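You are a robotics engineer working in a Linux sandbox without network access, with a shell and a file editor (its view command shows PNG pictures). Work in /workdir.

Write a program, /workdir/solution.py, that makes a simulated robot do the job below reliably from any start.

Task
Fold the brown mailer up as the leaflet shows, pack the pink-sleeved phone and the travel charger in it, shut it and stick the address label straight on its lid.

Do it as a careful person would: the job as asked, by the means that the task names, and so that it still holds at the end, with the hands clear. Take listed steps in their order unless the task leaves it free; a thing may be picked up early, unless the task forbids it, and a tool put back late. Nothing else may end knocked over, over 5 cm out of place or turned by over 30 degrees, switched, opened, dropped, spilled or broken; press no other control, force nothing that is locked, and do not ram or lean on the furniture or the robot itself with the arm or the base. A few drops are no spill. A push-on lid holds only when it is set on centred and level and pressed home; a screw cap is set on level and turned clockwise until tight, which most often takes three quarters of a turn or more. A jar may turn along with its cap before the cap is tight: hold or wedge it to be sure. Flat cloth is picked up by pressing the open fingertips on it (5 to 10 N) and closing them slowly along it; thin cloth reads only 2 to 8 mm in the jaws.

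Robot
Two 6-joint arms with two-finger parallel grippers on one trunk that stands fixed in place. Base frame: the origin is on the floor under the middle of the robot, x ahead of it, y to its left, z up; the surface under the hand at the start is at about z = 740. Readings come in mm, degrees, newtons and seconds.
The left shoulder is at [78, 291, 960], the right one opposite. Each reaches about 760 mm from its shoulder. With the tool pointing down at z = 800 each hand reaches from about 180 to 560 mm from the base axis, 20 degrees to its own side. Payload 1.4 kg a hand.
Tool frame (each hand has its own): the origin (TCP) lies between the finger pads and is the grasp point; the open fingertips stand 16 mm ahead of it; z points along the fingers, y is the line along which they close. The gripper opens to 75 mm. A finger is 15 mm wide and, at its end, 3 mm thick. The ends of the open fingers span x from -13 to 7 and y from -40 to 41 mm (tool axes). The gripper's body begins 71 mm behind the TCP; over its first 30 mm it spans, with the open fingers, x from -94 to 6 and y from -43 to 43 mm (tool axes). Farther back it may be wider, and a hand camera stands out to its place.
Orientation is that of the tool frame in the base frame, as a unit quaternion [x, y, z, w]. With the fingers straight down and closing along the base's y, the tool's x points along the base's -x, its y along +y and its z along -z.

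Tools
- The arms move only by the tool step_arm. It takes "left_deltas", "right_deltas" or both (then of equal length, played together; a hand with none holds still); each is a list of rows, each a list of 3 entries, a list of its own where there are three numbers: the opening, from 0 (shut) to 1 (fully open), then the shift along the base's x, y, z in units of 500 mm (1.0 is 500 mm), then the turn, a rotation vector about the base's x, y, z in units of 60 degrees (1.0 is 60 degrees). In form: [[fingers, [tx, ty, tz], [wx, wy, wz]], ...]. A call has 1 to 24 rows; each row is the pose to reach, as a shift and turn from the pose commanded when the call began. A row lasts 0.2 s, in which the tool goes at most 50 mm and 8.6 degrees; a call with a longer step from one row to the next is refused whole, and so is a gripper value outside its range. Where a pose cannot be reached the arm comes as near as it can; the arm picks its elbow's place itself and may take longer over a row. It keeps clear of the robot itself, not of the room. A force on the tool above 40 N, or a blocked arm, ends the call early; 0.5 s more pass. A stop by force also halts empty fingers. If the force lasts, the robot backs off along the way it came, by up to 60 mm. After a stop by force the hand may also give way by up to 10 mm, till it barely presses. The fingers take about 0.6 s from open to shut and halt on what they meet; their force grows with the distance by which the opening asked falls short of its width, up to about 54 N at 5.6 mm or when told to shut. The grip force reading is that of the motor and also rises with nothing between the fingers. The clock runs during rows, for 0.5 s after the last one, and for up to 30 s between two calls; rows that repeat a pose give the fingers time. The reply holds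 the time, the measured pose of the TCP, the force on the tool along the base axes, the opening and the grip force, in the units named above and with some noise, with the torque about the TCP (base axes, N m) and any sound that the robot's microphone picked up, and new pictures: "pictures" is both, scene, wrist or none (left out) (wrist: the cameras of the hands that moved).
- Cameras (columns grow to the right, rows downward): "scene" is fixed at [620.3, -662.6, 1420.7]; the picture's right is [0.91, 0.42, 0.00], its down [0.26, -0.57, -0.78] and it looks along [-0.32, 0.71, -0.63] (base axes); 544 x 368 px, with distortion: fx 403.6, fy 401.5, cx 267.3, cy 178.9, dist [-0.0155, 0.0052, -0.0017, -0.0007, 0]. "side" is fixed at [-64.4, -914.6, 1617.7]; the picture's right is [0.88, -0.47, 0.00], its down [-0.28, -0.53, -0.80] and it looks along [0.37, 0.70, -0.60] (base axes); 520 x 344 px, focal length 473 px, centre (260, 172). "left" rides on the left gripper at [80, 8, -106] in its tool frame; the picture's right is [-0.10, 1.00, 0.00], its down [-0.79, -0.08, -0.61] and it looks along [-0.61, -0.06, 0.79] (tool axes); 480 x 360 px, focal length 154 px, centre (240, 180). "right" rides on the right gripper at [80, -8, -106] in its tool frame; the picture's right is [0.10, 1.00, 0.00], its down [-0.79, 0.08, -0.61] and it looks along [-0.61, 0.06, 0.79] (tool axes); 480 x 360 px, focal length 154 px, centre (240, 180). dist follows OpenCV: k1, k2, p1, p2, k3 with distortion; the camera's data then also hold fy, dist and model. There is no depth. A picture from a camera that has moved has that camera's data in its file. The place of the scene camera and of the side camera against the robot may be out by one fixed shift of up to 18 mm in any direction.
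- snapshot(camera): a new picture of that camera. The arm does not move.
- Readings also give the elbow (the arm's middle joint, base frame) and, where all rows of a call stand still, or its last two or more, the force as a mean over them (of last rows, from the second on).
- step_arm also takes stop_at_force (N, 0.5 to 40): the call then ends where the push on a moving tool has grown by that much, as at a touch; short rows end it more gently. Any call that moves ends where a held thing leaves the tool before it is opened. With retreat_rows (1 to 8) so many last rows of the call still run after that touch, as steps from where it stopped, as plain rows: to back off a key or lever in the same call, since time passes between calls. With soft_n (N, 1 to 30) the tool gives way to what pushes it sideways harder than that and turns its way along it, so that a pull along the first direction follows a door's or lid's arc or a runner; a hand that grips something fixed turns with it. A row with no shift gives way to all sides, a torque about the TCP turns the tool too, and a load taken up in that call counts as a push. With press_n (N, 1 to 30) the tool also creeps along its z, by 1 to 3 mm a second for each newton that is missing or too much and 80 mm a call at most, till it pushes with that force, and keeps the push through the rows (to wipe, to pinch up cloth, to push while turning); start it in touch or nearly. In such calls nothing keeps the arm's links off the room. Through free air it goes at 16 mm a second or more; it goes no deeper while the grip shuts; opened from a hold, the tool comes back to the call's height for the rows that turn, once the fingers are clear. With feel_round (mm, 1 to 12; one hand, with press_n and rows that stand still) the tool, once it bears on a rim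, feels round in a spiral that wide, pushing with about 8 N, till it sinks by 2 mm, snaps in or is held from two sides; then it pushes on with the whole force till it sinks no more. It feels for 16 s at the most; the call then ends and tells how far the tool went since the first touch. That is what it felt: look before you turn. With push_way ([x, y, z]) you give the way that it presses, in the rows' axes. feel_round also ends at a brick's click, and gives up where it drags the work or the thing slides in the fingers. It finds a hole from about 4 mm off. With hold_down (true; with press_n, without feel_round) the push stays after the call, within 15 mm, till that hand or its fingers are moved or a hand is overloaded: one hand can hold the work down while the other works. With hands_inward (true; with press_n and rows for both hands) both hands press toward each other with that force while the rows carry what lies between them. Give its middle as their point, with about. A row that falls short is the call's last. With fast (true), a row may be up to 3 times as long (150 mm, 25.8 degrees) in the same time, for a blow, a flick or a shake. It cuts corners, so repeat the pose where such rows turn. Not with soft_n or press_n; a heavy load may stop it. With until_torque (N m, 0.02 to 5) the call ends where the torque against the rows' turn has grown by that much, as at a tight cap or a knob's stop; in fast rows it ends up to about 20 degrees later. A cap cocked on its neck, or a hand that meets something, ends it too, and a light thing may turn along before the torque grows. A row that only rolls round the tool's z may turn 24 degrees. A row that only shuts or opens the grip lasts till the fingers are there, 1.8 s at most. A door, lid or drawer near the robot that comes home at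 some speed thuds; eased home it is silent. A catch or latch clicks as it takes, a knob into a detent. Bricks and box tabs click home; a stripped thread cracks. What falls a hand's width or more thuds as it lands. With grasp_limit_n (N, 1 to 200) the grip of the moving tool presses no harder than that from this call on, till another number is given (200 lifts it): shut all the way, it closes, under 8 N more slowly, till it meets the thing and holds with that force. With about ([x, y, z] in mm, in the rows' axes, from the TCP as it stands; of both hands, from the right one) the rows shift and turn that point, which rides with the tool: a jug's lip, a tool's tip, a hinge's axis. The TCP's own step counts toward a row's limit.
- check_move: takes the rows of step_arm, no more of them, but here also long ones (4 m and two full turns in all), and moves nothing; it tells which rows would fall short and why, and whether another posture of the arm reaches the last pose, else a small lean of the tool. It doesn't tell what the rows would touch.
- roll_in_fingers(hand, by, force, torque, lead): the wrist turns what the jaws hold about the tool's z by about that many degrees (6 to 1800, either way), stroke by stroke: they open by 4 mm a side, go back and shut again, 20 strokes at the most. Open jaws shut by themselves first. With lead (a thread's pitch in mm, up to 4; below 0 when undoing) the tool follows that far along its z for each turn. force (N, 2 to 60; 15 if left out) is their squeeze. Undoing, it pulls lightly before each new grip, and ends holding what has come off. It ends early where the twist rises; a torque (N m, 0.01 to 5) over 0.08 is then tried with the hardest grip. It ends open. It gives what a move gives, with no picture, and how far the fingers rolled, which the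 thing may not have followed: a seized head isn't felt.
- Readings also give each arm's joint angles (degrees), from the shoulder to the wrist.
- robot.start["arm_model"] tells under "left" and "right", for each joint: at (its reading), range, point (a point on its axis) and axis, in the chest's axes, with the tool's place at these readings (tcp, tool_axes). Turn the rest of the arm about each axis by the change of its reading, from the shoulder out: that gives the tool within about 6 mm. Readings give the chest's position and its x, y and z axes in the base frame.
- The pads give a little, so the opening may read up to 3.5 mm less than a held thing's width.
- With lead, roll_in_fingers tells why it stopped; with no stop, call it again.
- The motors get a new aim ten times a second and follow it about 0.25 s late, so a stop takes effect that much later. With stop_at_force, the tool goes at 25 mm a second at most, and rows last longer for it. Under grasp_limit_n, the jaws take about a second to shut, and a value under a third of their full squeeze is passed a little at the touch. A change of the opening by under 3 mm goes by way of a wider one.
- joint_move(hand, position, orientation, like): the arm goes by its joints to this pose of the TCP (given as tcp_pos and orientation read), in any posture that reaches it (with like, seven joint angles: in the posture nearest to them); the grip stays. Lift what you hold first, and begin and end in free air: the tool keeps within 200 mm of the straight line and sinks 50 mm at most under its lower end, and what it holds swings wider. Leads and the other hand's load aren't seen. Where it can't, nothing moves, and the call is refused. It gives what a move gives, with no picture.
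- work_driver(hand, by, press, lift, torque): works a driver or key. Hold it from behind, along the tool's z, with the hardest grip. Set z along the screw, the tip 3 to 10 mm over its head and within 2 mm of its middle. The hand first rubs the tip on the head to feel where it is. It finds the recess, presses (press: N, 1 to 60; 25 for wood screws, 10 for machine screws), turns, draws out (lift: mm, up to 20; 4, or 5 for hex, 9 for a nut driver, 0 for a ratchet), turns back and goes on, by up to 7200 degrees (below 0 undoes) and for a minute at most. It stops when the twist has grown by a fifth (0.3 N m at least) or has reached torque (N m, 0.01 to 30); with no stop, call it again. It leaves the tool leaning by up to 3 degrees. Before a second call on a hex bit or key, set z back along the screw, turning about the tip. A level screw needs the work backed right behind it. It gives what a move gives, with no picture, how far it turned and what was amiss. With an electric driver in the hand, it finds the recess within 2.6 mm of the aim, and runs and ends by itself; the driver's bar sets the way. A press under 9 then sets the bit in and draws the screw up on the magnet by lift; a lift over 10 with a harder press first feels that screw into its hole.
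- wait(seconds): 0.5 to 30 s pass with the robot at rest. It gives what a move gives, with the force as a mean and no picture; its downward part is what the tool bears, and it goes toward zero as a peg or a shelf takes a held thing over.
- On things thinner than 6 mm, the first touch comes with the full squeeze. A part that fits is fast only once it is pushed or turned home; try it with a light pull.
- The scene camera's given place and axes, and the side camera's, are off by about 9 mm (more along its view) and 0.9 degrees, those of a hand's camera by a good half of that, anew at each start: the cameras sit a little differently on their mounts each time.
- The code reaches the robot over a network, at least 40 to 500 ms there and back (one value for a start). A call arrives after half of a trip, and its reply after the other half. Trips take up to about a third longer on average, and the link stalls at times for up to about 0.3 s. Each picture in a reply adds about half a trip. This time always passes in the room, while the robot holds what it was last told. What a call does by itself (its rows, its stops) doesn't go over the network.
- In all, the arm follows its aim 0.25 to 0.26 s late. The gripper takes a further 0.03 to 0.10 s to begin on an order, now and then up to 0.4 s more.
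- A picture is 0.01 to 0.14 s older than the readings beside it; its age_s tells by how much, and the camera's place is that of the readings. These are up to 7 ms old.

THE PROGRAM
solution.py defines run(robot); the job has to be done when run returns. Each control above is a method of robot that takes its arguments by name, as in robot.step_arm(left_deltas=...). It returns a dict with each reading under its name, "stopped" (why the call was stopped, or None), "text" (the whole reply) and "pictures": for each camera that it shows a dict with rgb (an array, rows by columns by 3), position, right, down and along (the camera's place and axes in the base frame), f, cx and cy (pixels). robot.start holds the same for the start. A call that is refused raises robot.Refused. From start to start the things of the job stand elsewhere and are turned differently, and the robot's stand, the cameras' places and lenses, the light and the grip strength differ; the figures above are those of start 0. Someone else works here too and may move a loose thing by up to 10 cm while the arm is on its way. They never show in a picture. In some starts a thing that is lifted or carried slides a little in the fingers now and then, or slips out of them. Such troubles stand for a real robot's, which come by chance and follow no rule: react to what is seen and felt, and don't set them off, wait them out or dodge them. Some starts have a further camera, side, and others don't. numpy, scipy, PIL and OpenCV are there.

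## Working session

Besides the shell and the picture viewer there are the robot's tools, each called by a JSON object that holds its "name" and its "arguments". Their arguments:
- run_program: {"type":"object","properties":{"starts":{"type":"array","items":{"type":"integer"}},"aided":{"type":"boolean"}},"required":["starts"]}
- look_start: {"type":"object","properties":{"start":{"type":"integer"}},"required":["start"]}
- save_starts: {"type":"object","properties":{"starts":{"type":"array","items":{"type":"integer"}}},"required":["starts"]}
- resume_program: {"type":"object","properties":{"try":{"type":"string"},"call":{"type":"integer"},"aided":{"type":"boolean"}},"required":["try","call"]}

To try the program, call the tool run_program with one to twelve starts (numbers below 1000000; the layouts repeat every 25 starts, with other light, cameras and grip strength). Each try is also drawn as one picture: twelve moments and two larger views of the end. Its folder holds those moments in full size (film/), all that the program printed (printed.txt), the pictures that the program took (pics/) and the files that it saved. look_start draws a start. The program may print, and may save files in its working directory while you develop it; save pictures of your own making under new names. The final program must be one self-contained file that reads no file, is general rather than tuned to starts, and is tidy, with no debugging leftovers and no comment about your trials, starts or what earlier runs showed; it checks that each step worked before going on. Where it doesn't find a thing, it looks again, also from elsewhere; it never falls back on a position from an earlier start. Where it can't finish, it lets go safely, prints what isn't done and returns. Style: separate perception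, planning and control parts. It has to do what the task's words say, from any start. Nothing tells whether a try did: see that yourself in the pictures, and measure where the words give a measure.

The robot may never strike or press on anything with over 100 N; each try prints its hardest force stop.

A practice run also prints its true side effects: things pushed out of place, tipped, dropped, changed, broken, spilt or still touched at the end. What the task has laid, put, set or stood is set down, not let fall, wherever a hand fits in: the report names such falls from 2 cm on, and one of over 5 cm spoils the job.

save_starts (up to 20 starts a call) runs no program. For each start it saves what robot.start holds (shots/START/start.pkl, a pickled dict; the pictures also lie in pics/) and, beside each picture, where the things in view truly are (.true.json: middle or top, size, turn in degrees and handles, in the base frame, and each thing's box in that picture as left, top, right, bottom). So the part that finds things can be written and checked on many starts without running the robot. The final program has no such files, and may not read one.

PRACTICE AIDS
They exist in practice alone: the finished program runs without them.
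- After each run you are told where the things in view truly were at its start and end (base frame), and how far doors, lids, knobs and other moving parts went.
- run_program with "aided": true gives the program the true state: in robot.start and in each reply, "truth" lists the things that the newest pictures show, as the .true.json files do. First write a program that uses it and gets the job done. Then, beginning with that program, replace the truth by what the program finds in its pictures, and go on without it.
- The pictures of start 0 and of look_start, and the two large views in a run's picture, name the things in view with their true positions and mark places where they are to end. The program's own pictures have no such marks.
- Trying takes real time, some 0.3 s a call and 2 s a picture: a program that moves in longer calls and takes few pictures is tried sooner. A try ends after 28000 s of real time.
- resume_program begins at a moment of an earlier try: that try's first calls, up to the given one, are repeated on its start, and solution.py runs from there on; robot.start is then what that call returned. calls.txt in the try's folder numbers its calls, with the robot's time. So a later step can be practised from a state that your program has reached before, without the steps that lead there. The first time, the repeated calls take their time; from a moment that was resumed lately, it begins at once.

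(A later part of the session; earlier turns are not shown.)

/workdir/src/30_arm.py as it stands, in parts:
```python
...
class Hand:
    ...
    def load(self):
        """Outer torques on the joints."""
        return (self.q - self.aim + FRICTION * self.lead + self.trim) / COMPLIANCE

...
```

```bash
cd /workdir && cat src/dev.py mk.py dry.py; for f in x12 x14 x15 x19; do echo "#### $f"; cat src/$f.py; done
```

```text
import pickle, base64, zlib, time
np.set_printoptions(precision=1,suppress=True,linewidth=200)
class Spy:
    def __init__(s,robot):
        s.r=robot;s.start=robot.start;s.Refused=robot.Refused;s.log=[];s.truth={};s.n=N0;s.tag='';s.rig=None;s.shown={};s.all=False;s.note('start',{},robot.start)
    def note(s,f,k,o):
        for t in (o.get('truth') or []): s.truth[t['name']]=t;t['n']=s.n
        s.log.append(dict(f=f,n=s.n,tag=s.tag,o=o))
    def __getattr__(s,f):
        def call(**k):
            s.n+=1;o=getattr(s.r,f)(**k);s.note(f,k,o)
            extra=[l for l in o['text'].split('\n') if l and not l.startswith(('stops so','t:','left_','right_','chest','left joints','right joints','truth','picture'))]
            if extra and f!='snapshot': print('  #%d'%s.n,f,' / '.join(extra)[:220])
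            return o
        return call
    def box(s):
        b=s.truth['brown mailer'];return [*b['centre'][:2],b['yaw']]
    def angles(s):
        sh=lambda n:''.join(w[0] for w in n.split()[2:]) if n!='brown mailer lid' else 'lid'
        b=s.truth.get('brown mailer',{})
        w='%.0f,%.0f,%.0f %.0f t%s '%(*b['centre'],b['yaw'],b.get('tilt'));old=s.shown.get('box');s.shown['box']=w
        return (w if w!=old else '')+' '.join('%s=%.0f'%(sh(n),t['now']) for n,t in s.truth.items() if 'now' in t and t.get('n')==s.n and (s.all and abs(t['now'])>2 or abs(t['now']-s.shown.get(n,0))>1.5) and not s.shown.update({n:t['now']}))
def checkpoint(job,name):
    r=job.rig.robot;job.rig.robot=None;job.rig.heard=''
    def plain(x):
        if isinstance(x,Kind): return ('@K',x.name)
        if isinstance(x,dict): return {plain(k):plain(v) for k,v in x.items()}
        if isinstance(x,Table): return ('@','Table',dict(x.__dict__,room=np.minimum(x.room,255).astype(np.uint8)))
        if type(x).__module__==Rig.__module__ and hasattr(x,'__dict__') and not isinstance(x,tuple): return ('@',type(x).__name__,plain(x.__dict__))
        return x
    pickle.dump(dict(n=r.n,job=plain(job),truth=r.truth),open(f'cp_{name}.pkl','wb'));job.rig.robot=r
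    print('CP',name,r.n)
def restore(spy,state=None):
    def build(x):
        if isinstance(x,dict): return {build(k):build(v) for k,v in x.items()}
        if isinstance(x,tuple) and len(x)==2 and isinstance(x[0],str) and x[0]=='@K': return globals()[x[1].upper()]
        if isinstance(x,tuple) and len(x)==3 and isinstance(x[0],str) and x[0]=='@':
            o=object.__new__(globals()[x[1]]);o.__dict__.update(build(x[2]));return o
        return x
    d=pickle.loads(state or zlib.decompress(base64.b64decode(STATE)));job=build(d['job']);job.rig.robot=spy;spy.truth=d['truth']
    if getattr(job,'table',None): job.table.room=job.table.room.astype(np.float32)
    if not hasattr(job,'feeder'): t=spy.truth['label feeder'];job.feeder=on_table(*t['centre'][:2],t['yaw']);job.things={};job.table=None
    return job
def tell(job,tag,*names,pic=None):
    r=job.rig.robot;r.tag=tag
    r.all=bool(pic)
    if pic: [r.snapshot(camera=c) for c in pic.split()]
    B=inv(job.mailer.pose);s=tag
    for h in names:
        H=job.rig[h];s+=f' {h[0]}{apply(B,H.place)} e{B[:3,:3]@(H.place-H.goal[:3,3])} F{B[:3,:3]@H.force} g{H.gap:.0f}'
    x=''
    for sd in ('left','right'):
        o,p,q=[r.truth.get(f'brown mailer {sd} {n}',{}).get('now',0) for n in ('outer wall','wall top','inner wall')]
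        if o+p+q>230 and names and names[0]==sd and getattr(job,'tabs',0): x+=' TAB u%.2f z%.2f'%(98.2+58.1*cosd(o)+6.8*cosd(o+p)+59*cosd(o+p+q),1.5+58.1*sind(o)+6.8*sind(o+p)+59*sind(o+p+q))
    print(' '.join(s.replace('[ ','[').split()),'|',r.angles()+x)
    r.log[-1]['tips']={h:(job.rig[h].pose,job.rig[h].gap) for h in HANDS}
def cheat(job):
    job.mailer.place[:]=job.rig.robot.box()
def sync(job,*hands):
    if 'DRY' in globals(): return
    for h in hands or HANDS: job.rig.anchor(h)
    job.rig.robot.snapshot(camera='scene');cheat(job)
def run(robot):
    spy=Spy(robot);t=time.time()
    try: experiment(restore(spy) if STATE else Job(spy),spy)
    except Exception:
        import traceback;print(traceback.format_exc()[-900:])
    pickle.dump(spy.log,open('log.pkl','wb'));print('calls',spy.n,'real %.0f'%(time.time()-t))
import sys,glob,pickle,zlib,base64
# mk.py EXP [RUN CP]: build solution.py from the modules, the dev harness and an experiment
src=''.join(open(f).read() for f in sorted(glob.glob('src/[0-9]*.py')))
if sys.argv[1]!='final':
    st,n='',0
    if len(sys.argv)>2:
        r=sys.argv[2].split('_');d=sorted(glob.glob(f'runs/{int(r[0]):03d}_*{r[1] if r[1:] else ""}'))[0];b=open(f'{d}/cp_{sys.argv[3]}.pkl','rb').read();st=base64.b64encode(zlib.compress(b)).decode();n=pickle.loads(b)['n'];print('resume',d[5:],n)
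    src+=open('src/dev.py').read()+f'\nSTATE="{st}"\nN0={n}\n'+open(f'src/{sys.argv[1]}.py').read()
compile(src,'solution.py','exec');open('solution.py','w').write(src)
# dry.py: kinematic dry run of solution.py's experiment (no robot); prints joint margins (-v all) and clearances (-cN: below N mm)
import sys,numpy as np
sys.modules['sol']=type(sys)('sol')
G=sys.modules['sol'].__dict__;exec(compile(open('/workdir/solution.py').read(),'solution.py','exec'),G)
globals().update({k:v for k,v in G.items() if not k.startswith('__')})
LV=np.array([(0,-7,4,3),(20,-28,4,5.5),(45,-50,4,11),(55,-70,5,22),(62,-100,6,24),(75,-100,6,24)],float)
def _finger():
    P=[]
    for z in np.r_[np.arange(0,55,3.),55,58,62,68,75]:
        x0,x1,t=[np.interp(z,LV[:,0],LV[:,k]) for k in (1,2,3)]
        P+=[(x,y,-z) for x in np.linspace(x0,x1,int((x1-x0)/6)+2) for y in (0,t)]
    return np.array(P)
FP=_finger();_g=lambda *r:np.stack(np.meshgrid(*r),-1).reshape(-1,3)
BODY=_g(np.linspace(-100,3,16),np.linspace(-43,43,12),[-84,-100,-116.]);CAM=np.vstack([_g(*[[-12,0,12.]]*3)+(83,0,-135),_g(np.arange(-20,80,8.),[0],[-135])])
def tube(a,b,r):
    w=unit(b-a);e=unit(np.cross(w,(.3,.5,.8)));f=np.cross(w,e);t=np.arange(0,360,20)
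    return np.vstack([a+s*(b-a)+k*r*(np.outer(cosd(t),e)+np.outer(sind(t),f)) for s in np.linspace(0,1,int(np.linalg.norm(b-a)/12)+2) for k in ((1,.5) if s in(0,1) else (1,))])
def cloud(arm,q,gap):
    T=arm.tip(q);p,P,A=arm.chain(q);P=apply(T@inv(p@TIP),P)
    F=np.vstack([(FP+(0,gap/2,0))*(1,s,1) for s in(-1,1)]);hub=apply(T,(-48.5,0,-184))
    return dict(tip=apply(T,F[F[:,2]>-8]),fin=apply(T,F[(F[:,2]<=-8)&(F[:,2]>-50)]),car=apply(T,F[F[:,2]<=-50]),body=apply(T,BODY),cam=apply(T,CAM),
      j6=tube(apply(T,(-48.5,0,-100)),apply(T,(-48.5,0,-200)),31),j5=tube(hub,hub+95*unit(P[4]-hub),29),arm=np.vstack([tube(P[4],P[3],33),tube(P[3],P[2],33)]))
HULL={n:cv2.convexHull(p.outline[:,:2].astype(np.float32))[:,0].astype(float) for n,p in PANELS.items()}
def dist(P,name,frame,far=40):
    L=apply(inv(frame),P);L=L[np.abs(L[:,2])<far]
    if not len(L): return far
    h=HULL[name];e=np.roll(h,-1,0)-h;w=L[:,None,:2]-h
    d=np.linalg.norm(w-np.clip((w*e).sum(-1)/(e*e).sum(-1),0,1)[...,None]*e,axis=-1).min(1)
    d[(e[:,0]*w[...,1]-e[:,1]*w[...,0]>=0).all(1)]=0
    return np.hypot(d,np.maximum(np.abs(L[:,2])-1.5,0)).min()
nm=lambda n:n if isinstance(n,str) else n[0]+'LR'[n[1]>0]
def clearance(C,mailer,show,ignore=()):
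    out={}
    for n,f in mailer.frames().items():
        if nm(n) in ignore or n in ignore or n[0] in ignore: continue
        for k,P in C.items():
            if k=='tip' or (k=='fin' and abs(f[2,2])>.99 and f[2,3]<745): continue
            d=dist(P,n,f)
            if d<show: out[k+'/'+nm(n)]=d
    for k,P in C.items():
        if k not in('tip','fin') and P[:,2].min()-TABLE_Z<show: out[k+'/table']=P[:,2].min()-TABLE_Z
    return out
class Fake:
    truth={};n=0;log=[{}];tag='';all=False
    def angles(s): return ''
    def snapshot(s,**k): pass
    def wait(s,**k): pass
    def box(s): return job.mailer.place.copy()
SHOW=([float(a[2:]) for a in sys.argv if a.startswith('-c')]+[0])[0]
def dmove(self,paths,**o):
    import traceback;from scipy.spatial import cKDTree
    fr=traceback.extract_stack()[-2];where=f'{fr.name}:{fr.lineno}'
    for name,s in paths.items():
        H=self[name];rows,end=H.rows([s] if isinstance(s,Stop) else s)
        A=np.array([a for a,_ in rows]);m=np.minimum(A-H.arm.limits[0],H.arm.limits[1]-A).min(0)
        step=np.abs(np.diff(np.vstack([H.aim,A]),axis=0)).max()
        if m.min()<4 or step>20 or '-v' in sys.argv: print('   ',where,name,len(rows),'q',A[-1],'margin',m.min().round(1),m.argmin(),'step',step.round())
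        if SHOW:
            O=self[HANDS[1-HANDS.index(name)]];T=cKDTree(np.vstack(list(cloud(O.arm,O.arm.solve(O.goal,O.plan)[0],O.opening).values())));res={}
            keep=H.push,H.aim;H.push=np.zeros(3);H.aim=H.arm.solve(H.goal,H.plan)[0];free=H.rows([x._replace(push=(0,0,0)) for x in ([s] if isinstance(s,Stop) else s)])[0];H.push,H.aim=keep
            for i,(q,gap) in enumerate(free):
                C=cloud(H.arm,q,gap);c=clearance(C,job.mailer,SHOW,getattr(job,'ignore',()))
                for k,P in C.items():
                    d=T.query(P)[0].min()
                    if d<SHOW+5: c[k+'/OTHER']=d
                if C['cam'][:,0].mean()<205 and C['cam'][:,2].mean()<880: c['camx']=C['cam'][:,0].mean()
                for k,d in c.items():
                    if d<res.get(k,(1e9,))[0]: res[k]=(d,i)
            if res: print('  ',where,name[0],len(free),' '.join(f'{k}:{d:.0f}@{i}' for k,(d,i) in sorted(res.items(),key=lambda x:x[1])[:7]))
        H.goal,H.push,H.plan,H.lead=end;H.q=H.plan.copy();H.aim,H.opening=rows[-1];H.gap=H.opening
Rig.move=dmove;Rig.settle=lambda *a,**k:None
G['checkpoint']=lambda *a:None;G['DRY']=True
if '-t' not in sys.argv: G['tell']=lambda job,tag,*a,**k:None
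job=restore(Fake());job.rig.robot.log=[{'o':{}}]
if __name__=='__main__':
    try: experiment(job,job.rig.robot);print('dry ok')
    except Trouble as e:
        import traceback;print([f'{f.name}:{f.lineno}' for f in traceback.extract_tb(e.__traceback__)],e,[H.plan for H in job.rig.hands.values()])
#### x12
def experiment(job,r):
    G=job.rig;h='left'
    job.hold(1,70,25,25,(90,35,-5))
    any(job.scoop(-1,Swing(('front_ear',1),24,52,('front_ear',1)),36,7,1.3,lambda a:(0,5,8),22) for _ in range(3));tell(job,'rest',h)
    job.crank(-1,'front',42);job.flatten(-1,'front',15);tell(job,'flat',h,pic=h);cheat(job)
    checkpoint(job,'a');W=Swing('front',-48,58,'front');T=(90,35,-25)
    p=W.behind(13,T,10,0)
    G.move({h:[job.at(-1,48,-135,60,*T,gap=0),job.at(-1,p[0],p[1]-10,p[2],*T,step=BRISK),job.at(-1,*p,*T,step=SLOW,push=(0,2,0))]});tell(job,'behind',h)
    a=job.push_round(-1,lambda a:(W,10,T),13,52,4.3,5,1.5)
    G.move({h:[job.at(-1,*W.behind(22,T,d,c),*T,step=8) for d,c in ((10,8),(18,6),(18,0))]});tell(job,'deeper',h)
    job.push_round(-1,lambda a:(W,np.interp(a,(70,110),(18,8)),T),22,158,5,16,1.0);job.lift_off(-1);tell(job,'rest',h,pic=h)
    job.park(-1);job.lift_off(1);cheat(job);checkpoint(job,'front')
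    job.hold(1,50,10,25,(90,35,0));tell(job,'hold','right',pic='left')
    any(job.scoop(-1,Swing(('back_ear',1),-24,52,('back_ear',1)),36,7,1.3,lambda a:(0,5,8),22) for _ in range(3));tell(job,'rest',h)
    job.crank(-1,'back',64);job.flatten(-1,'back',28);tell(job,'flat',h,pic=h);cheat(job);checkpoint(job,'b')
    T=(0,10,50)
    c=lambda a:(Swing('lid',np.interp(a,(26,58),(135,87)),np.interp(a,(60,110),(58,27)),'back'),16,T)
    p=c(26)[0].behind(26,T,16,5)
    G.move({h:[job.at(-1,175,p[1]-30,p[2]+30,*T,gap=0),job.at(-1,155,p[1],p[2],*T,step=BRISK),job.at(-1,*p,*T,step=10)]});tell(job,'behind',h)
    job.push_round(-1,c,26,80,2.4,5,1.0);tell(job,'rest',h,pic=h)
    job.lift_off(1);job.hold(1,150,20,28,(0,10,25));checkpoint(job,'c')
    c=lambda a:(Swing('lid',87,np.interp(a,(60,110),(58,27)),'back'),16,T)
    job.push_round(-1,c,40,162,2.5,8);tell(job,'rest',h,pic=h)
    G.move({h:Stop(shift(0,70,0)@G[h].goal)});job.park(-1);job.lift_off(1);tell(job,'rest',h,pic='left right');cheat(job);checkpoint(job,'back')
#### x14
def experiment(job,r):
    G=job.rig;h='left'
    job.mailer.folds['front']=85;job.carry(1,(365,-31,-90));tell(job,'carried','right',pic='right');cheat(job)
    job.hold(1,50,10,25,(90,35,0))
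    any(job.scoop(-1,Swing(('back_ear',1),-24,52,('back_ear',1)),36,7,1.3,lambda a:(0,5,8),22) for _ in range(3));tell(job,'rest',h)
    job.crank(-1,'back',60);job.flatten(-1,'back',24);tell(job,'flat',h,pic=h);cheat(job);checkpoint(job,'b')
    T=(0,10,55);S=Swing(('wing',1),-78,48,'back');c=lambda a:(S,14,T)
    p=S.behind(14,T,14,4)
    G.move({h:[job.at(-1,175,p[1]-30,p[2]+30,*T,gap=0),job.at(-1,155,p[1],p[2],*T,step=BRISK),job.at(-1,*p,*T,step=10)]});tell(job,'behind',h)
    job.push_round(-1,c,14,80,2.2,3);tell(job,'rest',h,pic=h)
    job.lift_off(1);job.hold(1,150,20,28,(0,10,25));checkpoint(job,'c')
    job.push_round(-1,c,34,130,1.8,3);tell(job,'rest',h,pic=h)
    U=(0,-12,55);B=Swing('back',78,47,'back');p=B.behind(55,U,0)
    G.move({h:[job.at(-1,*S.behind(55,T,-10),*T,step=BRISK),job.at(-1,140,p[1]+15,p[2]+25,*U,step=BRISK),job.at(-1,*p,*U,step=10)]});tell(job,'behind',h)
    job.push_round(-1,lambda a:(B,0,U),60,156,4.5,16);tell(job,'rest',h,pic=h)
    G.move({h:[job.at(-1,150,95,90,*U,step=BRISK)]});job.park(-1);job.lift_off(1);tell(job,'rest',h,pic='left right');cheat(job);checkpoint(job,'back')
#### x15
def experiment(job,r):
    G=job.rig;job.mailer.folds.update({'front':85,'back':85,('front_ear',1):-18,('front_ear',-1):-10,('back_ear',1):-10,('back_ear',-1):-3})
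    for w,s in (('front',-1),('front',1),('back',1),('back',-1)):
        h=SIDE_HAND[s]
        if w=='back': G.move({SIDE_HAND[-s]:job.at(-s,190,30,220,70,40,0)})
        job.clamp(-s,w);job.fold_ear(s,w,168);tell(job,'rest',h,pic=h)
        job.park(s);job.let_go(-s,34 if w=='front' else 70);G.move({SIDE_HAND[-s]:job.at(-s,190,30,220,70,40,0)}) if w=='back' else 0;job.park(-s);cheat(job)
    tell(job,'rest',h,pic='left right');checkpoint(job,'ears')
#### x19
def experiment(job,r):
    G=job.rig;job.tabs=1;sync(job);job.ignore=('front',)
    job.carry(1,(410,25,-90));job.park(1);sync(job);job.ignore=('innerR','outerR','topR','front_earR','back_earR')
    job.hold(-1,*HOLD);checkpoint(job,'h')
    job.roll_side(1);tell(job,'rest','right',pic='right');job.ignore=();job.lift_off(-1);job.park(-1);sync(job,'right');job.press_home(1);job.park(1);tell(job,'end','right',pic='right');checkpoint(job,'r')
HOLD=(48,-22,25,(90,24,-3))
```

```bash
cd /workdir && for f in x21 x22 x23 x24 x25 x26; do echo "#### $f"; cat src/$f.py; done; cat dv.py
```

```text
#### x21
def true_pose(r,name):
    t=r.truth[name];return on_table(*t['centre'][:2],t['yaw'])
def pack(job,r,name,width,thick,level,v):
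    G=job.rig;H=G['left'];P=true_pose(r,name);depth=9
    def grasp(P,z): return P@stance(-1,0,0,z,90,5,0)
    opts=[P@rz(a) for a in (0,180)]
    def margin(P):
        q,m=H.arm.reach(grasp(P,10),H.plan);return np.minimum(q-H.arm.limits[0],H.arm.limits[1]-q).min()-10*m
    P=max(opts,key=margin);S=lambda z,gap=None,step=FAST,P=P,f=0:Stop(grasp(P,z),gap,step,(0,0,f))
    job.travel(-1,S(80,OPEN),S(thick+12,None,BRISK));G.settle('left');tell(job,'above','left',pic='left')
    G.move({'left':S(thick-depth,None,SLOW)});tell(job,'down','left')
    G.move({'left':[S(thick-depth,0)]*3});tell(job,'grip','left')
    G.move({'left':[S(thick+20,None,BRISK),S(115,None,BRISK)]},carrying=True);tell(job,'lifted','left',pic='left')
    w=max(0,H.force[2]*0);B=job.mailer.pose@shift(0,v,level)
    job.travel(-1,S(100-level,None,25,B),S(80-level,None,BRISK,B),carrying=True);G.settle('left');tell(job,'over','left',pic='left')
    G.move({'left':S(thick-depth+8,None,8,B)},carrying=True);tell(job,'low','left')
    G.move({'left':S(thick-depth,None,3,B,-3)},carrying=True);tell(job,'set','left')
    here=Stop(H.pose,None,SLOW)
    G.move({'left':[here]+[here._replace(gap=width+5)]*3+[raised(here,30),raised(here._replace(step=BRISK),75)]});tell(job,'off','left',pic='left')
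    print({k:r.truth[name].get(k) for k in('centre','yaw','tilt')})
def experiment(job,r):
    G=job.rig;sync(job);job.mailer.folds.update({'front':89.5,**{(e,1):90 for e in('outer','top','inner')}});job.ignore=('front',)
    job.carry(1,(400,0,-65));job.park(1);sync(job,'right');job.ignore=()
    pack(job,r,'pink-sleeved phone',57,17,3,-1)
    pack(job,r,'travel charger',38,19,20,-1)
    job.park(-1);job.ignore=('front',);job.carry(1,(390,0,-90));job.park(1);sync(job);tell(job,'end','right',pic='right');checkpoint(job,'p')
#### x22
def experiment(job,r):
    G=job.rig;sync(job);job.tabs=0
    job.ignore=('tuck',);job.clamp(-1,'back',5);job.mailer.folds['back']=89;job.ignore=('wingR',);job.fold_wing(1);tell(job,'rest','right',pic='right')
    job.ignore=('tuck',);job.park(1);job.let_go(-1,60);job.mailer.folds['back']=85;job.park(-1);sync(job)
    job.clamp(1,'back',5);job.mailer.folds['back']=89;job.ignore=('wingL',);job.fold_wing(-1);tell(job,'rest','left',pic='left');job.park(-1);checkpoint(job,'w')
    job.ignore=('tuck',);job.crank_tuck(1);tell(job,'rest','right',pic='left');checkpoint(job,'t')
#### x23
def experiment(job,r):
    G=job.rig;job.tabs=0
    job.ignore=('tuck',);job.crank_tuck(1);job.ignore=('tuck','lid');job.shut_lid(-1)
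    tell(job,'rest','right',pic='left');job.park(-1,1);tell(job,'rest','left',pic='right left');cheat(job);checkpoint(job,'s')
#### x24
def experiment(job,r):
    G=job.rig;sync(job);job.tabs=0;job.mailer.folds.update(lid=91,tuck=89,back=90);h='right'
    t=r.truth['address label'];P=on_table(*t['centre'][:2],t['yaw']);lean=25
    def S(v,z,gap,step=SLOW,f=None): return Stop(P@shift(0,v,z)@rx(lean)@shift(0,gap/2 if f is None else f,0)@stance(1,0,0,0,90),gap,step)
    def T(tag,pic='left right'):
        tell(job,tag,pic=pic)
        if 'DRY' not in globals(): print('   ',apply(inv(P),G[h].place),G[h].gap,{k:r.truth['address label'].get(k) for k in('centre','yaw','tilt','foot_top_z')})
    job.travel(1,S(-58,115,50,FAST),S(-41,66,50,BRISK));G.settle(h)
    job.travel(-1,Stop(on_table(300,-190,-90)@stance(-1,0,0,100,80,45,0),OPEN));T('before')
    G.move({h:[S(-34,64,50,2),S(-29,67,50,2),S(-26,73,50,2)]});T('under')
    G.move({h:[S(-23,79,50,2),S(-20,84,40,2)]});T('raised')
    G.move({h:[S(-20,84,g) for g in (32,24,16,8,0,0)]});T('shut');checkpoint(job,'g')
    G.move({h:[S(-20,100,0,4),S(-12,125,0,4)]});T('peel')
    G.move({h:[S(0,160,0,5)]});T('up');checkpoint(job,'u')
#### x25
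def experiment(job,r):
    G=job.rig;job.tabs=0;h='right';B=job.mailer.pose;lean=52;top=61.5
    def S(v,z,gap=0,step=SLOW): return Stop(B@shift(20,v,z)@rx(lean)@shift(0,gap/2,0)@stance(1,0,0,0,90),gap,step)
    def T(tag,pic='left right'):
        tell(job,tag,'right','left',pic=pic)
        if 'DRY' not in globals():
            t=r.truth['address label'];print('   ',apply(inv(B),t['centre']),{k:t.get(k) for k in('yaw','tilt','foot_top_z')})
    def L(v,z,f=0,step=SLOW): return job.at(-1,-20,v,z,90,25,0,gap=0,step=step,push=(0,0,-f))
    job.travel(-1,job.at(-1,130,20,100,90,45,0,gap=OPEN))
    job.travel(1,S(-10,135,0,20));G.settle(h);T('over')
    arc=lambda a:S(40-62*cosd(a),top+62*sind(a),0,3)
    G.move({h:[S(40-62*sind(lean),top+62*cosd(lean)+6)]});G.settle(h);T('near')
    G.move({h:[arc(a) for a in (38,30,22,14)]});T('bent')
    G.move({h:[arc(9),S(-20,top+6,0,3)]});T('laid')
    job.ignore=('lid',)
    G.move({'left':[L(26,top+30,0,BRISK),L(26,top+5,0,BRISK),L(26,top,5)]});T('pinned');checkpoint(job,'p')
    G.move({h:[S(-20,top+6,g) for g in (5,10,16,22)]});T('open')
    G.move({h:[S(-32,top+6,22,3)]});T('out1')
    G.move({h:[S(-48,top+6,22,3)]});T('out2')
    G.move({h:[S(-70,top+30,22,10)]});T('out3');checkpoint(job,'o')
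#### x26
def experiment(job,r):
    job.survey();print('box',job.mailer.place,r.box(),'edge',job.table.edge,'line',work_line(job.feeder));checkpoint(job,'cal')
import pickle,glob
for f in ['00_head','10_model','20_see','30_arm','40_plan','45_route']: exec(open(f'/workdir/src/{f}.py').read())
np.set_printoptions(precision=1,suppress=True,linewidth=200)
def rlog(n,s=None): return pickle.load(open(sorted(glob.glob(f'/workdir/runs/{n:03d}_start{"*" if s is None else s}'))[0]+'/log.pkl','rb'))
def tool(o,h):
    T=shift(*o[h+'_tcp_pos']);T[:3,:3]=Rotation.from_quat(o[h+'_orientation']).as_matrix();return T
def draw(view,mailer,con=None,k=2):
    I=cv2.resize((255*(view.rgb[...,::-1]/255.)**.75).astype(np.uint8),None,fx=k,fy=k,interpolation=cv2.INTER_CUBIC)
    P=lambda p:tuple(np.round(((p+.5)*k-.5)*8).astype(int).tolist())
    for ol in mailer.outlines():
        for a,b in zip(ol,np.roll(ol,-1,0)):
            pts=a+(b-a)*np.linspace(0,1,12)[:,None];ok=view.sees(pts,-100);px=view.project(pts[ok])
            for p,q in zip(px,px[1:]): cv2.line(I,P(p),P(q),(255,80,0),1,cv2.LINE_AA,3)
    if con is not None:
        for p in con.edges[con.found]: cv2.circle(I,P(p),10,(0,0,255),-1,cv2.LINE_AA,3)
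    return I[::-1,::-1].copy() if view.name in HANDS else I
def sheet(ims,cols,f='/workdir/v/a.png'):
    h=max(i.shape[0] for i in ims);w=max(i.shape[1] for i in ims)
    ims=[np.pad(i,((0,h-i.shape[0]),(0,w-i.shape[1]),(0,0))) for i in ims]
    while len(ims)%cols: ims.append(ims[0]*0)
    cv2.imwrite(f,np.vstack([np.hstack(ims[k:k+cols]) for k in range(0,len(ims),cols)]))
def views(n,s=None,cam=None):
    "all snapshots of a run as (call, View, reply)"
    for e in rlog(n,s):
        if 'left_tcp_pos' in e['o']: last=e['o']
        if e['f']=='snapshot':
            for c,p in e['o']['pictures'].items():
                if cam in (None,c):
                    V=View(c,p)
                    if c in HANDS: V.pivot=np.array(last[c+'_tcp_pos'])
                    yield e['n'],V,{**last,**e['o']}
def calibrated(n,s,count=9):
    "views of a run with poses calibrated against the true blank"
    L=rlog(n,s);st=L[0]['o'];b=[t for t in st['truth'] if t['name']=='brown mailer'][0];M=Mailer((*b['centre'][:2],b['yaw']));out=[]
    for h in HANDS:
        H=Hand(h,st);S=[];Vs=list(views(n,s,h))
        for k,V,o in Vs:
            H.read(o);V.read,V.q=V.pose,H.q;V.pose=H.arm.camera(H.q,V.read)
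            if len(S)<count:
                c=align(V,M)
                if c is not None: S.append((V.q,V.read,V,c))
        H.arm.calibrate(S,find_fingertips([x[2] for x in S]))
        for k,V,o in Vs: V.pose=H.arm.camera(V.q,V.read);V.slack=np.array([1.2]*3+[.3]*3);out.append((k,V,o))
    return M,sorted(out,key=lambda x:x[0])
NAMES={'front':'front wall','back':'back wall','lid':'lid','tuck':'tuck flap'}
for sd,w in SIDE_HAND.items(): NAMES.update({('front_ear',sd):w+' front ear',('back_ear',sd):w+' back ear',('wing',sd):w+' lid wing',('outer',sd):w+' outer wall',('top',sd):w+' wall top',('inner',sd):w+' inner wall'})
def true_mailer(T):
    b=T['brown mailer'];return Mailer((*b['centre'][:2],b['yaw']),{k:T.get('brown mailer '+n,{}).get('now',0) for k,n in NAMES.items()})
```

```bash
cd /workdir; python3 - <<'E'
import pickle,numpy as np
np.set_printoptions(precision=0,suppress=True,linewidth=200)
M=pickle.load(open('maps.pkl','rb'))
print(type(M))
for k in (M if isinstance(M,dict) else range(len(M))):
    e,room,b,th=M[k];print(k,e,np.array(b),{n:np.array(p) for n,p in th.items()})
E
```

```text
<class 'dict'>
0 180.0 [465.  80.  96.] {'phone': array([312., 358., 101.]), 'charger': array([215., 243.,  48.]), 'label': array([ 313., -327.,  -85.])}
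1 228.0 [ 433. -201.  -59.] {'phone': array([493., 304.,  91.]), 'charger': array([511.,  95., 175.]), 'label': array([ 301., -481.,  -80.])}
2 232.0 [395. -31. -90.] {'phone': array([289., 353.,  93.]), 'charger': array([466., 368., -29.]), 'label': array([ 326., -352.,  -87.])}
3 280.0 [405.  33. -97.] {'phone': array([470., 474., -42.]), 'charger': array([ 377.,  301., -147.]), 'label': array([ 386., -332., -116.])}
4 328.0 [514.  86. 160.] {'phone': array([442., 330., -39.]), 'charger': array([559., 335., -98.]), 'label': array([ 412., -398., -125.])}
5 332.0 [424.  85. -90.] {'phone': array([ 377.,  398., -102.]), 'charger': array([ 531.,  326., -129.]), 'label': array([ 438., -289.,  -64.])}
6 280.0 [521. -64.  38.] {'phone': array([535., 202., 153.]), 'charger': array([451., 310.,   8.]), 'label': array([ 435., -446.,  -85.])}
7 180.0 [478.  49. 179.] {'phone': array([341., 196.,  43.]), 'charger': array([361., 309.,  -6.]), 'label': array([ 248., -292.,  -61.])}
8 328.0 [450. -41. -64.] {'phone': array([418., 342., -82.]), 'charger': array([527., 249., -69.]), 'label': array([ 467., -341.,  -82.])}
9 228.0 [350.  92. -68.] {'phone': array([472., 357.,  17.]), 'charger': array([337., 366.,  69.]), 'label': array([ 356., -334.,  -77.])}
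10 228.0 [ 480.  -20. -150.] {'phone': array([ 393.,  413., -150.]), 'charger': array([509., 222., -32.]), 'label': array([ 356., -456.,  -62.])}
11 328.0 [477.  48. -54.] {'phone': array([ 429.,  484., -128.]), 'charger': array([437., 301.,   4.]), 'label': array([ 438., -191., -117.])}
12 228.0 [508. -56.  87.] {'phone': array([363., 241., 168.]), 'charger': array([424., 139., 139.]), 'label': array([ 352., -476., -102.])}
13 232.0 [458.  -6. -34.] {'phone': array([ 290.,  374., -107.]), 'charger': array([458., 419., 136.]), 'label': array([ 387., -311.,  -65.])}
14 228.0 [420. -90. -86.] {'phone': array([322., 374., -86.]), 'charger': array([453., 190., -63.]), 'label': array([ 322., -439.,  -91.])}
15 280.0 [425.   5. -84.] {'phone': array([ 405.,  371., -124.]), 'charger': array([ 519.,  326., -158.]), 'label': array([ 362., -275., -114.])}
16 280.0 [521.   8. 134.] {'phone': array([376., 262., 159.]), 'charger': array([ 549.,  286., -119.]), 'label': array([ 341., -324.,  -98.])}
17 280.0 [378.  92. -89.] {'phone': array([335., 391.,  88.]), 'charger': array([476., 354.,  65.]), 'label': array([ 330., -287.,  -82.])}
18 232.0 [ 475. -107.  -48.] {'phone': array([353., 182., 115.]), 'charger': array([462., 147.,  81.]), 'label': array([ 402., -392., -121.])}
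19 184.0 [ 480.   66. -152.] {'phone': array([331., 246., 101.]), 'charger': array([452., 325.,  29.]), 'label': array([ 294., -356.,  -89.])}
20 332.0 [459. -73. -74.] {'phone': array([631., 177.,  47.]), 'charger': array([ 497.,  285., -159.]), 'label': array([ 415., -405.,  -89.])}
21 232.0 [ 411.  -96. -129.] {'phone': array([ 305.,  146., -111.]), 'charger': array([304., 313., -79.]), 'label': array([ 329., -454.,  -59.])}
22 180.0 [411. -37.  62.] {'phone': array([293., 322., -48.]), 'charger': array([438., 276., 151.]), 'label': array([ 275., -352., -103.])}
23 180.0 [ 364.   64. -110.] {'phone': array([339., 480., 176.]), 'charger': array([ 277.,  317., -107.]), 'label': array([ 348., -296.,  -84.])}
24 232.0 [ 478. -124.  -32.] {'phone': array([321., 112., 109.]), 'charger': array([489., 174., 164.]), 'label': array([ 308., -375., -118.])}
```

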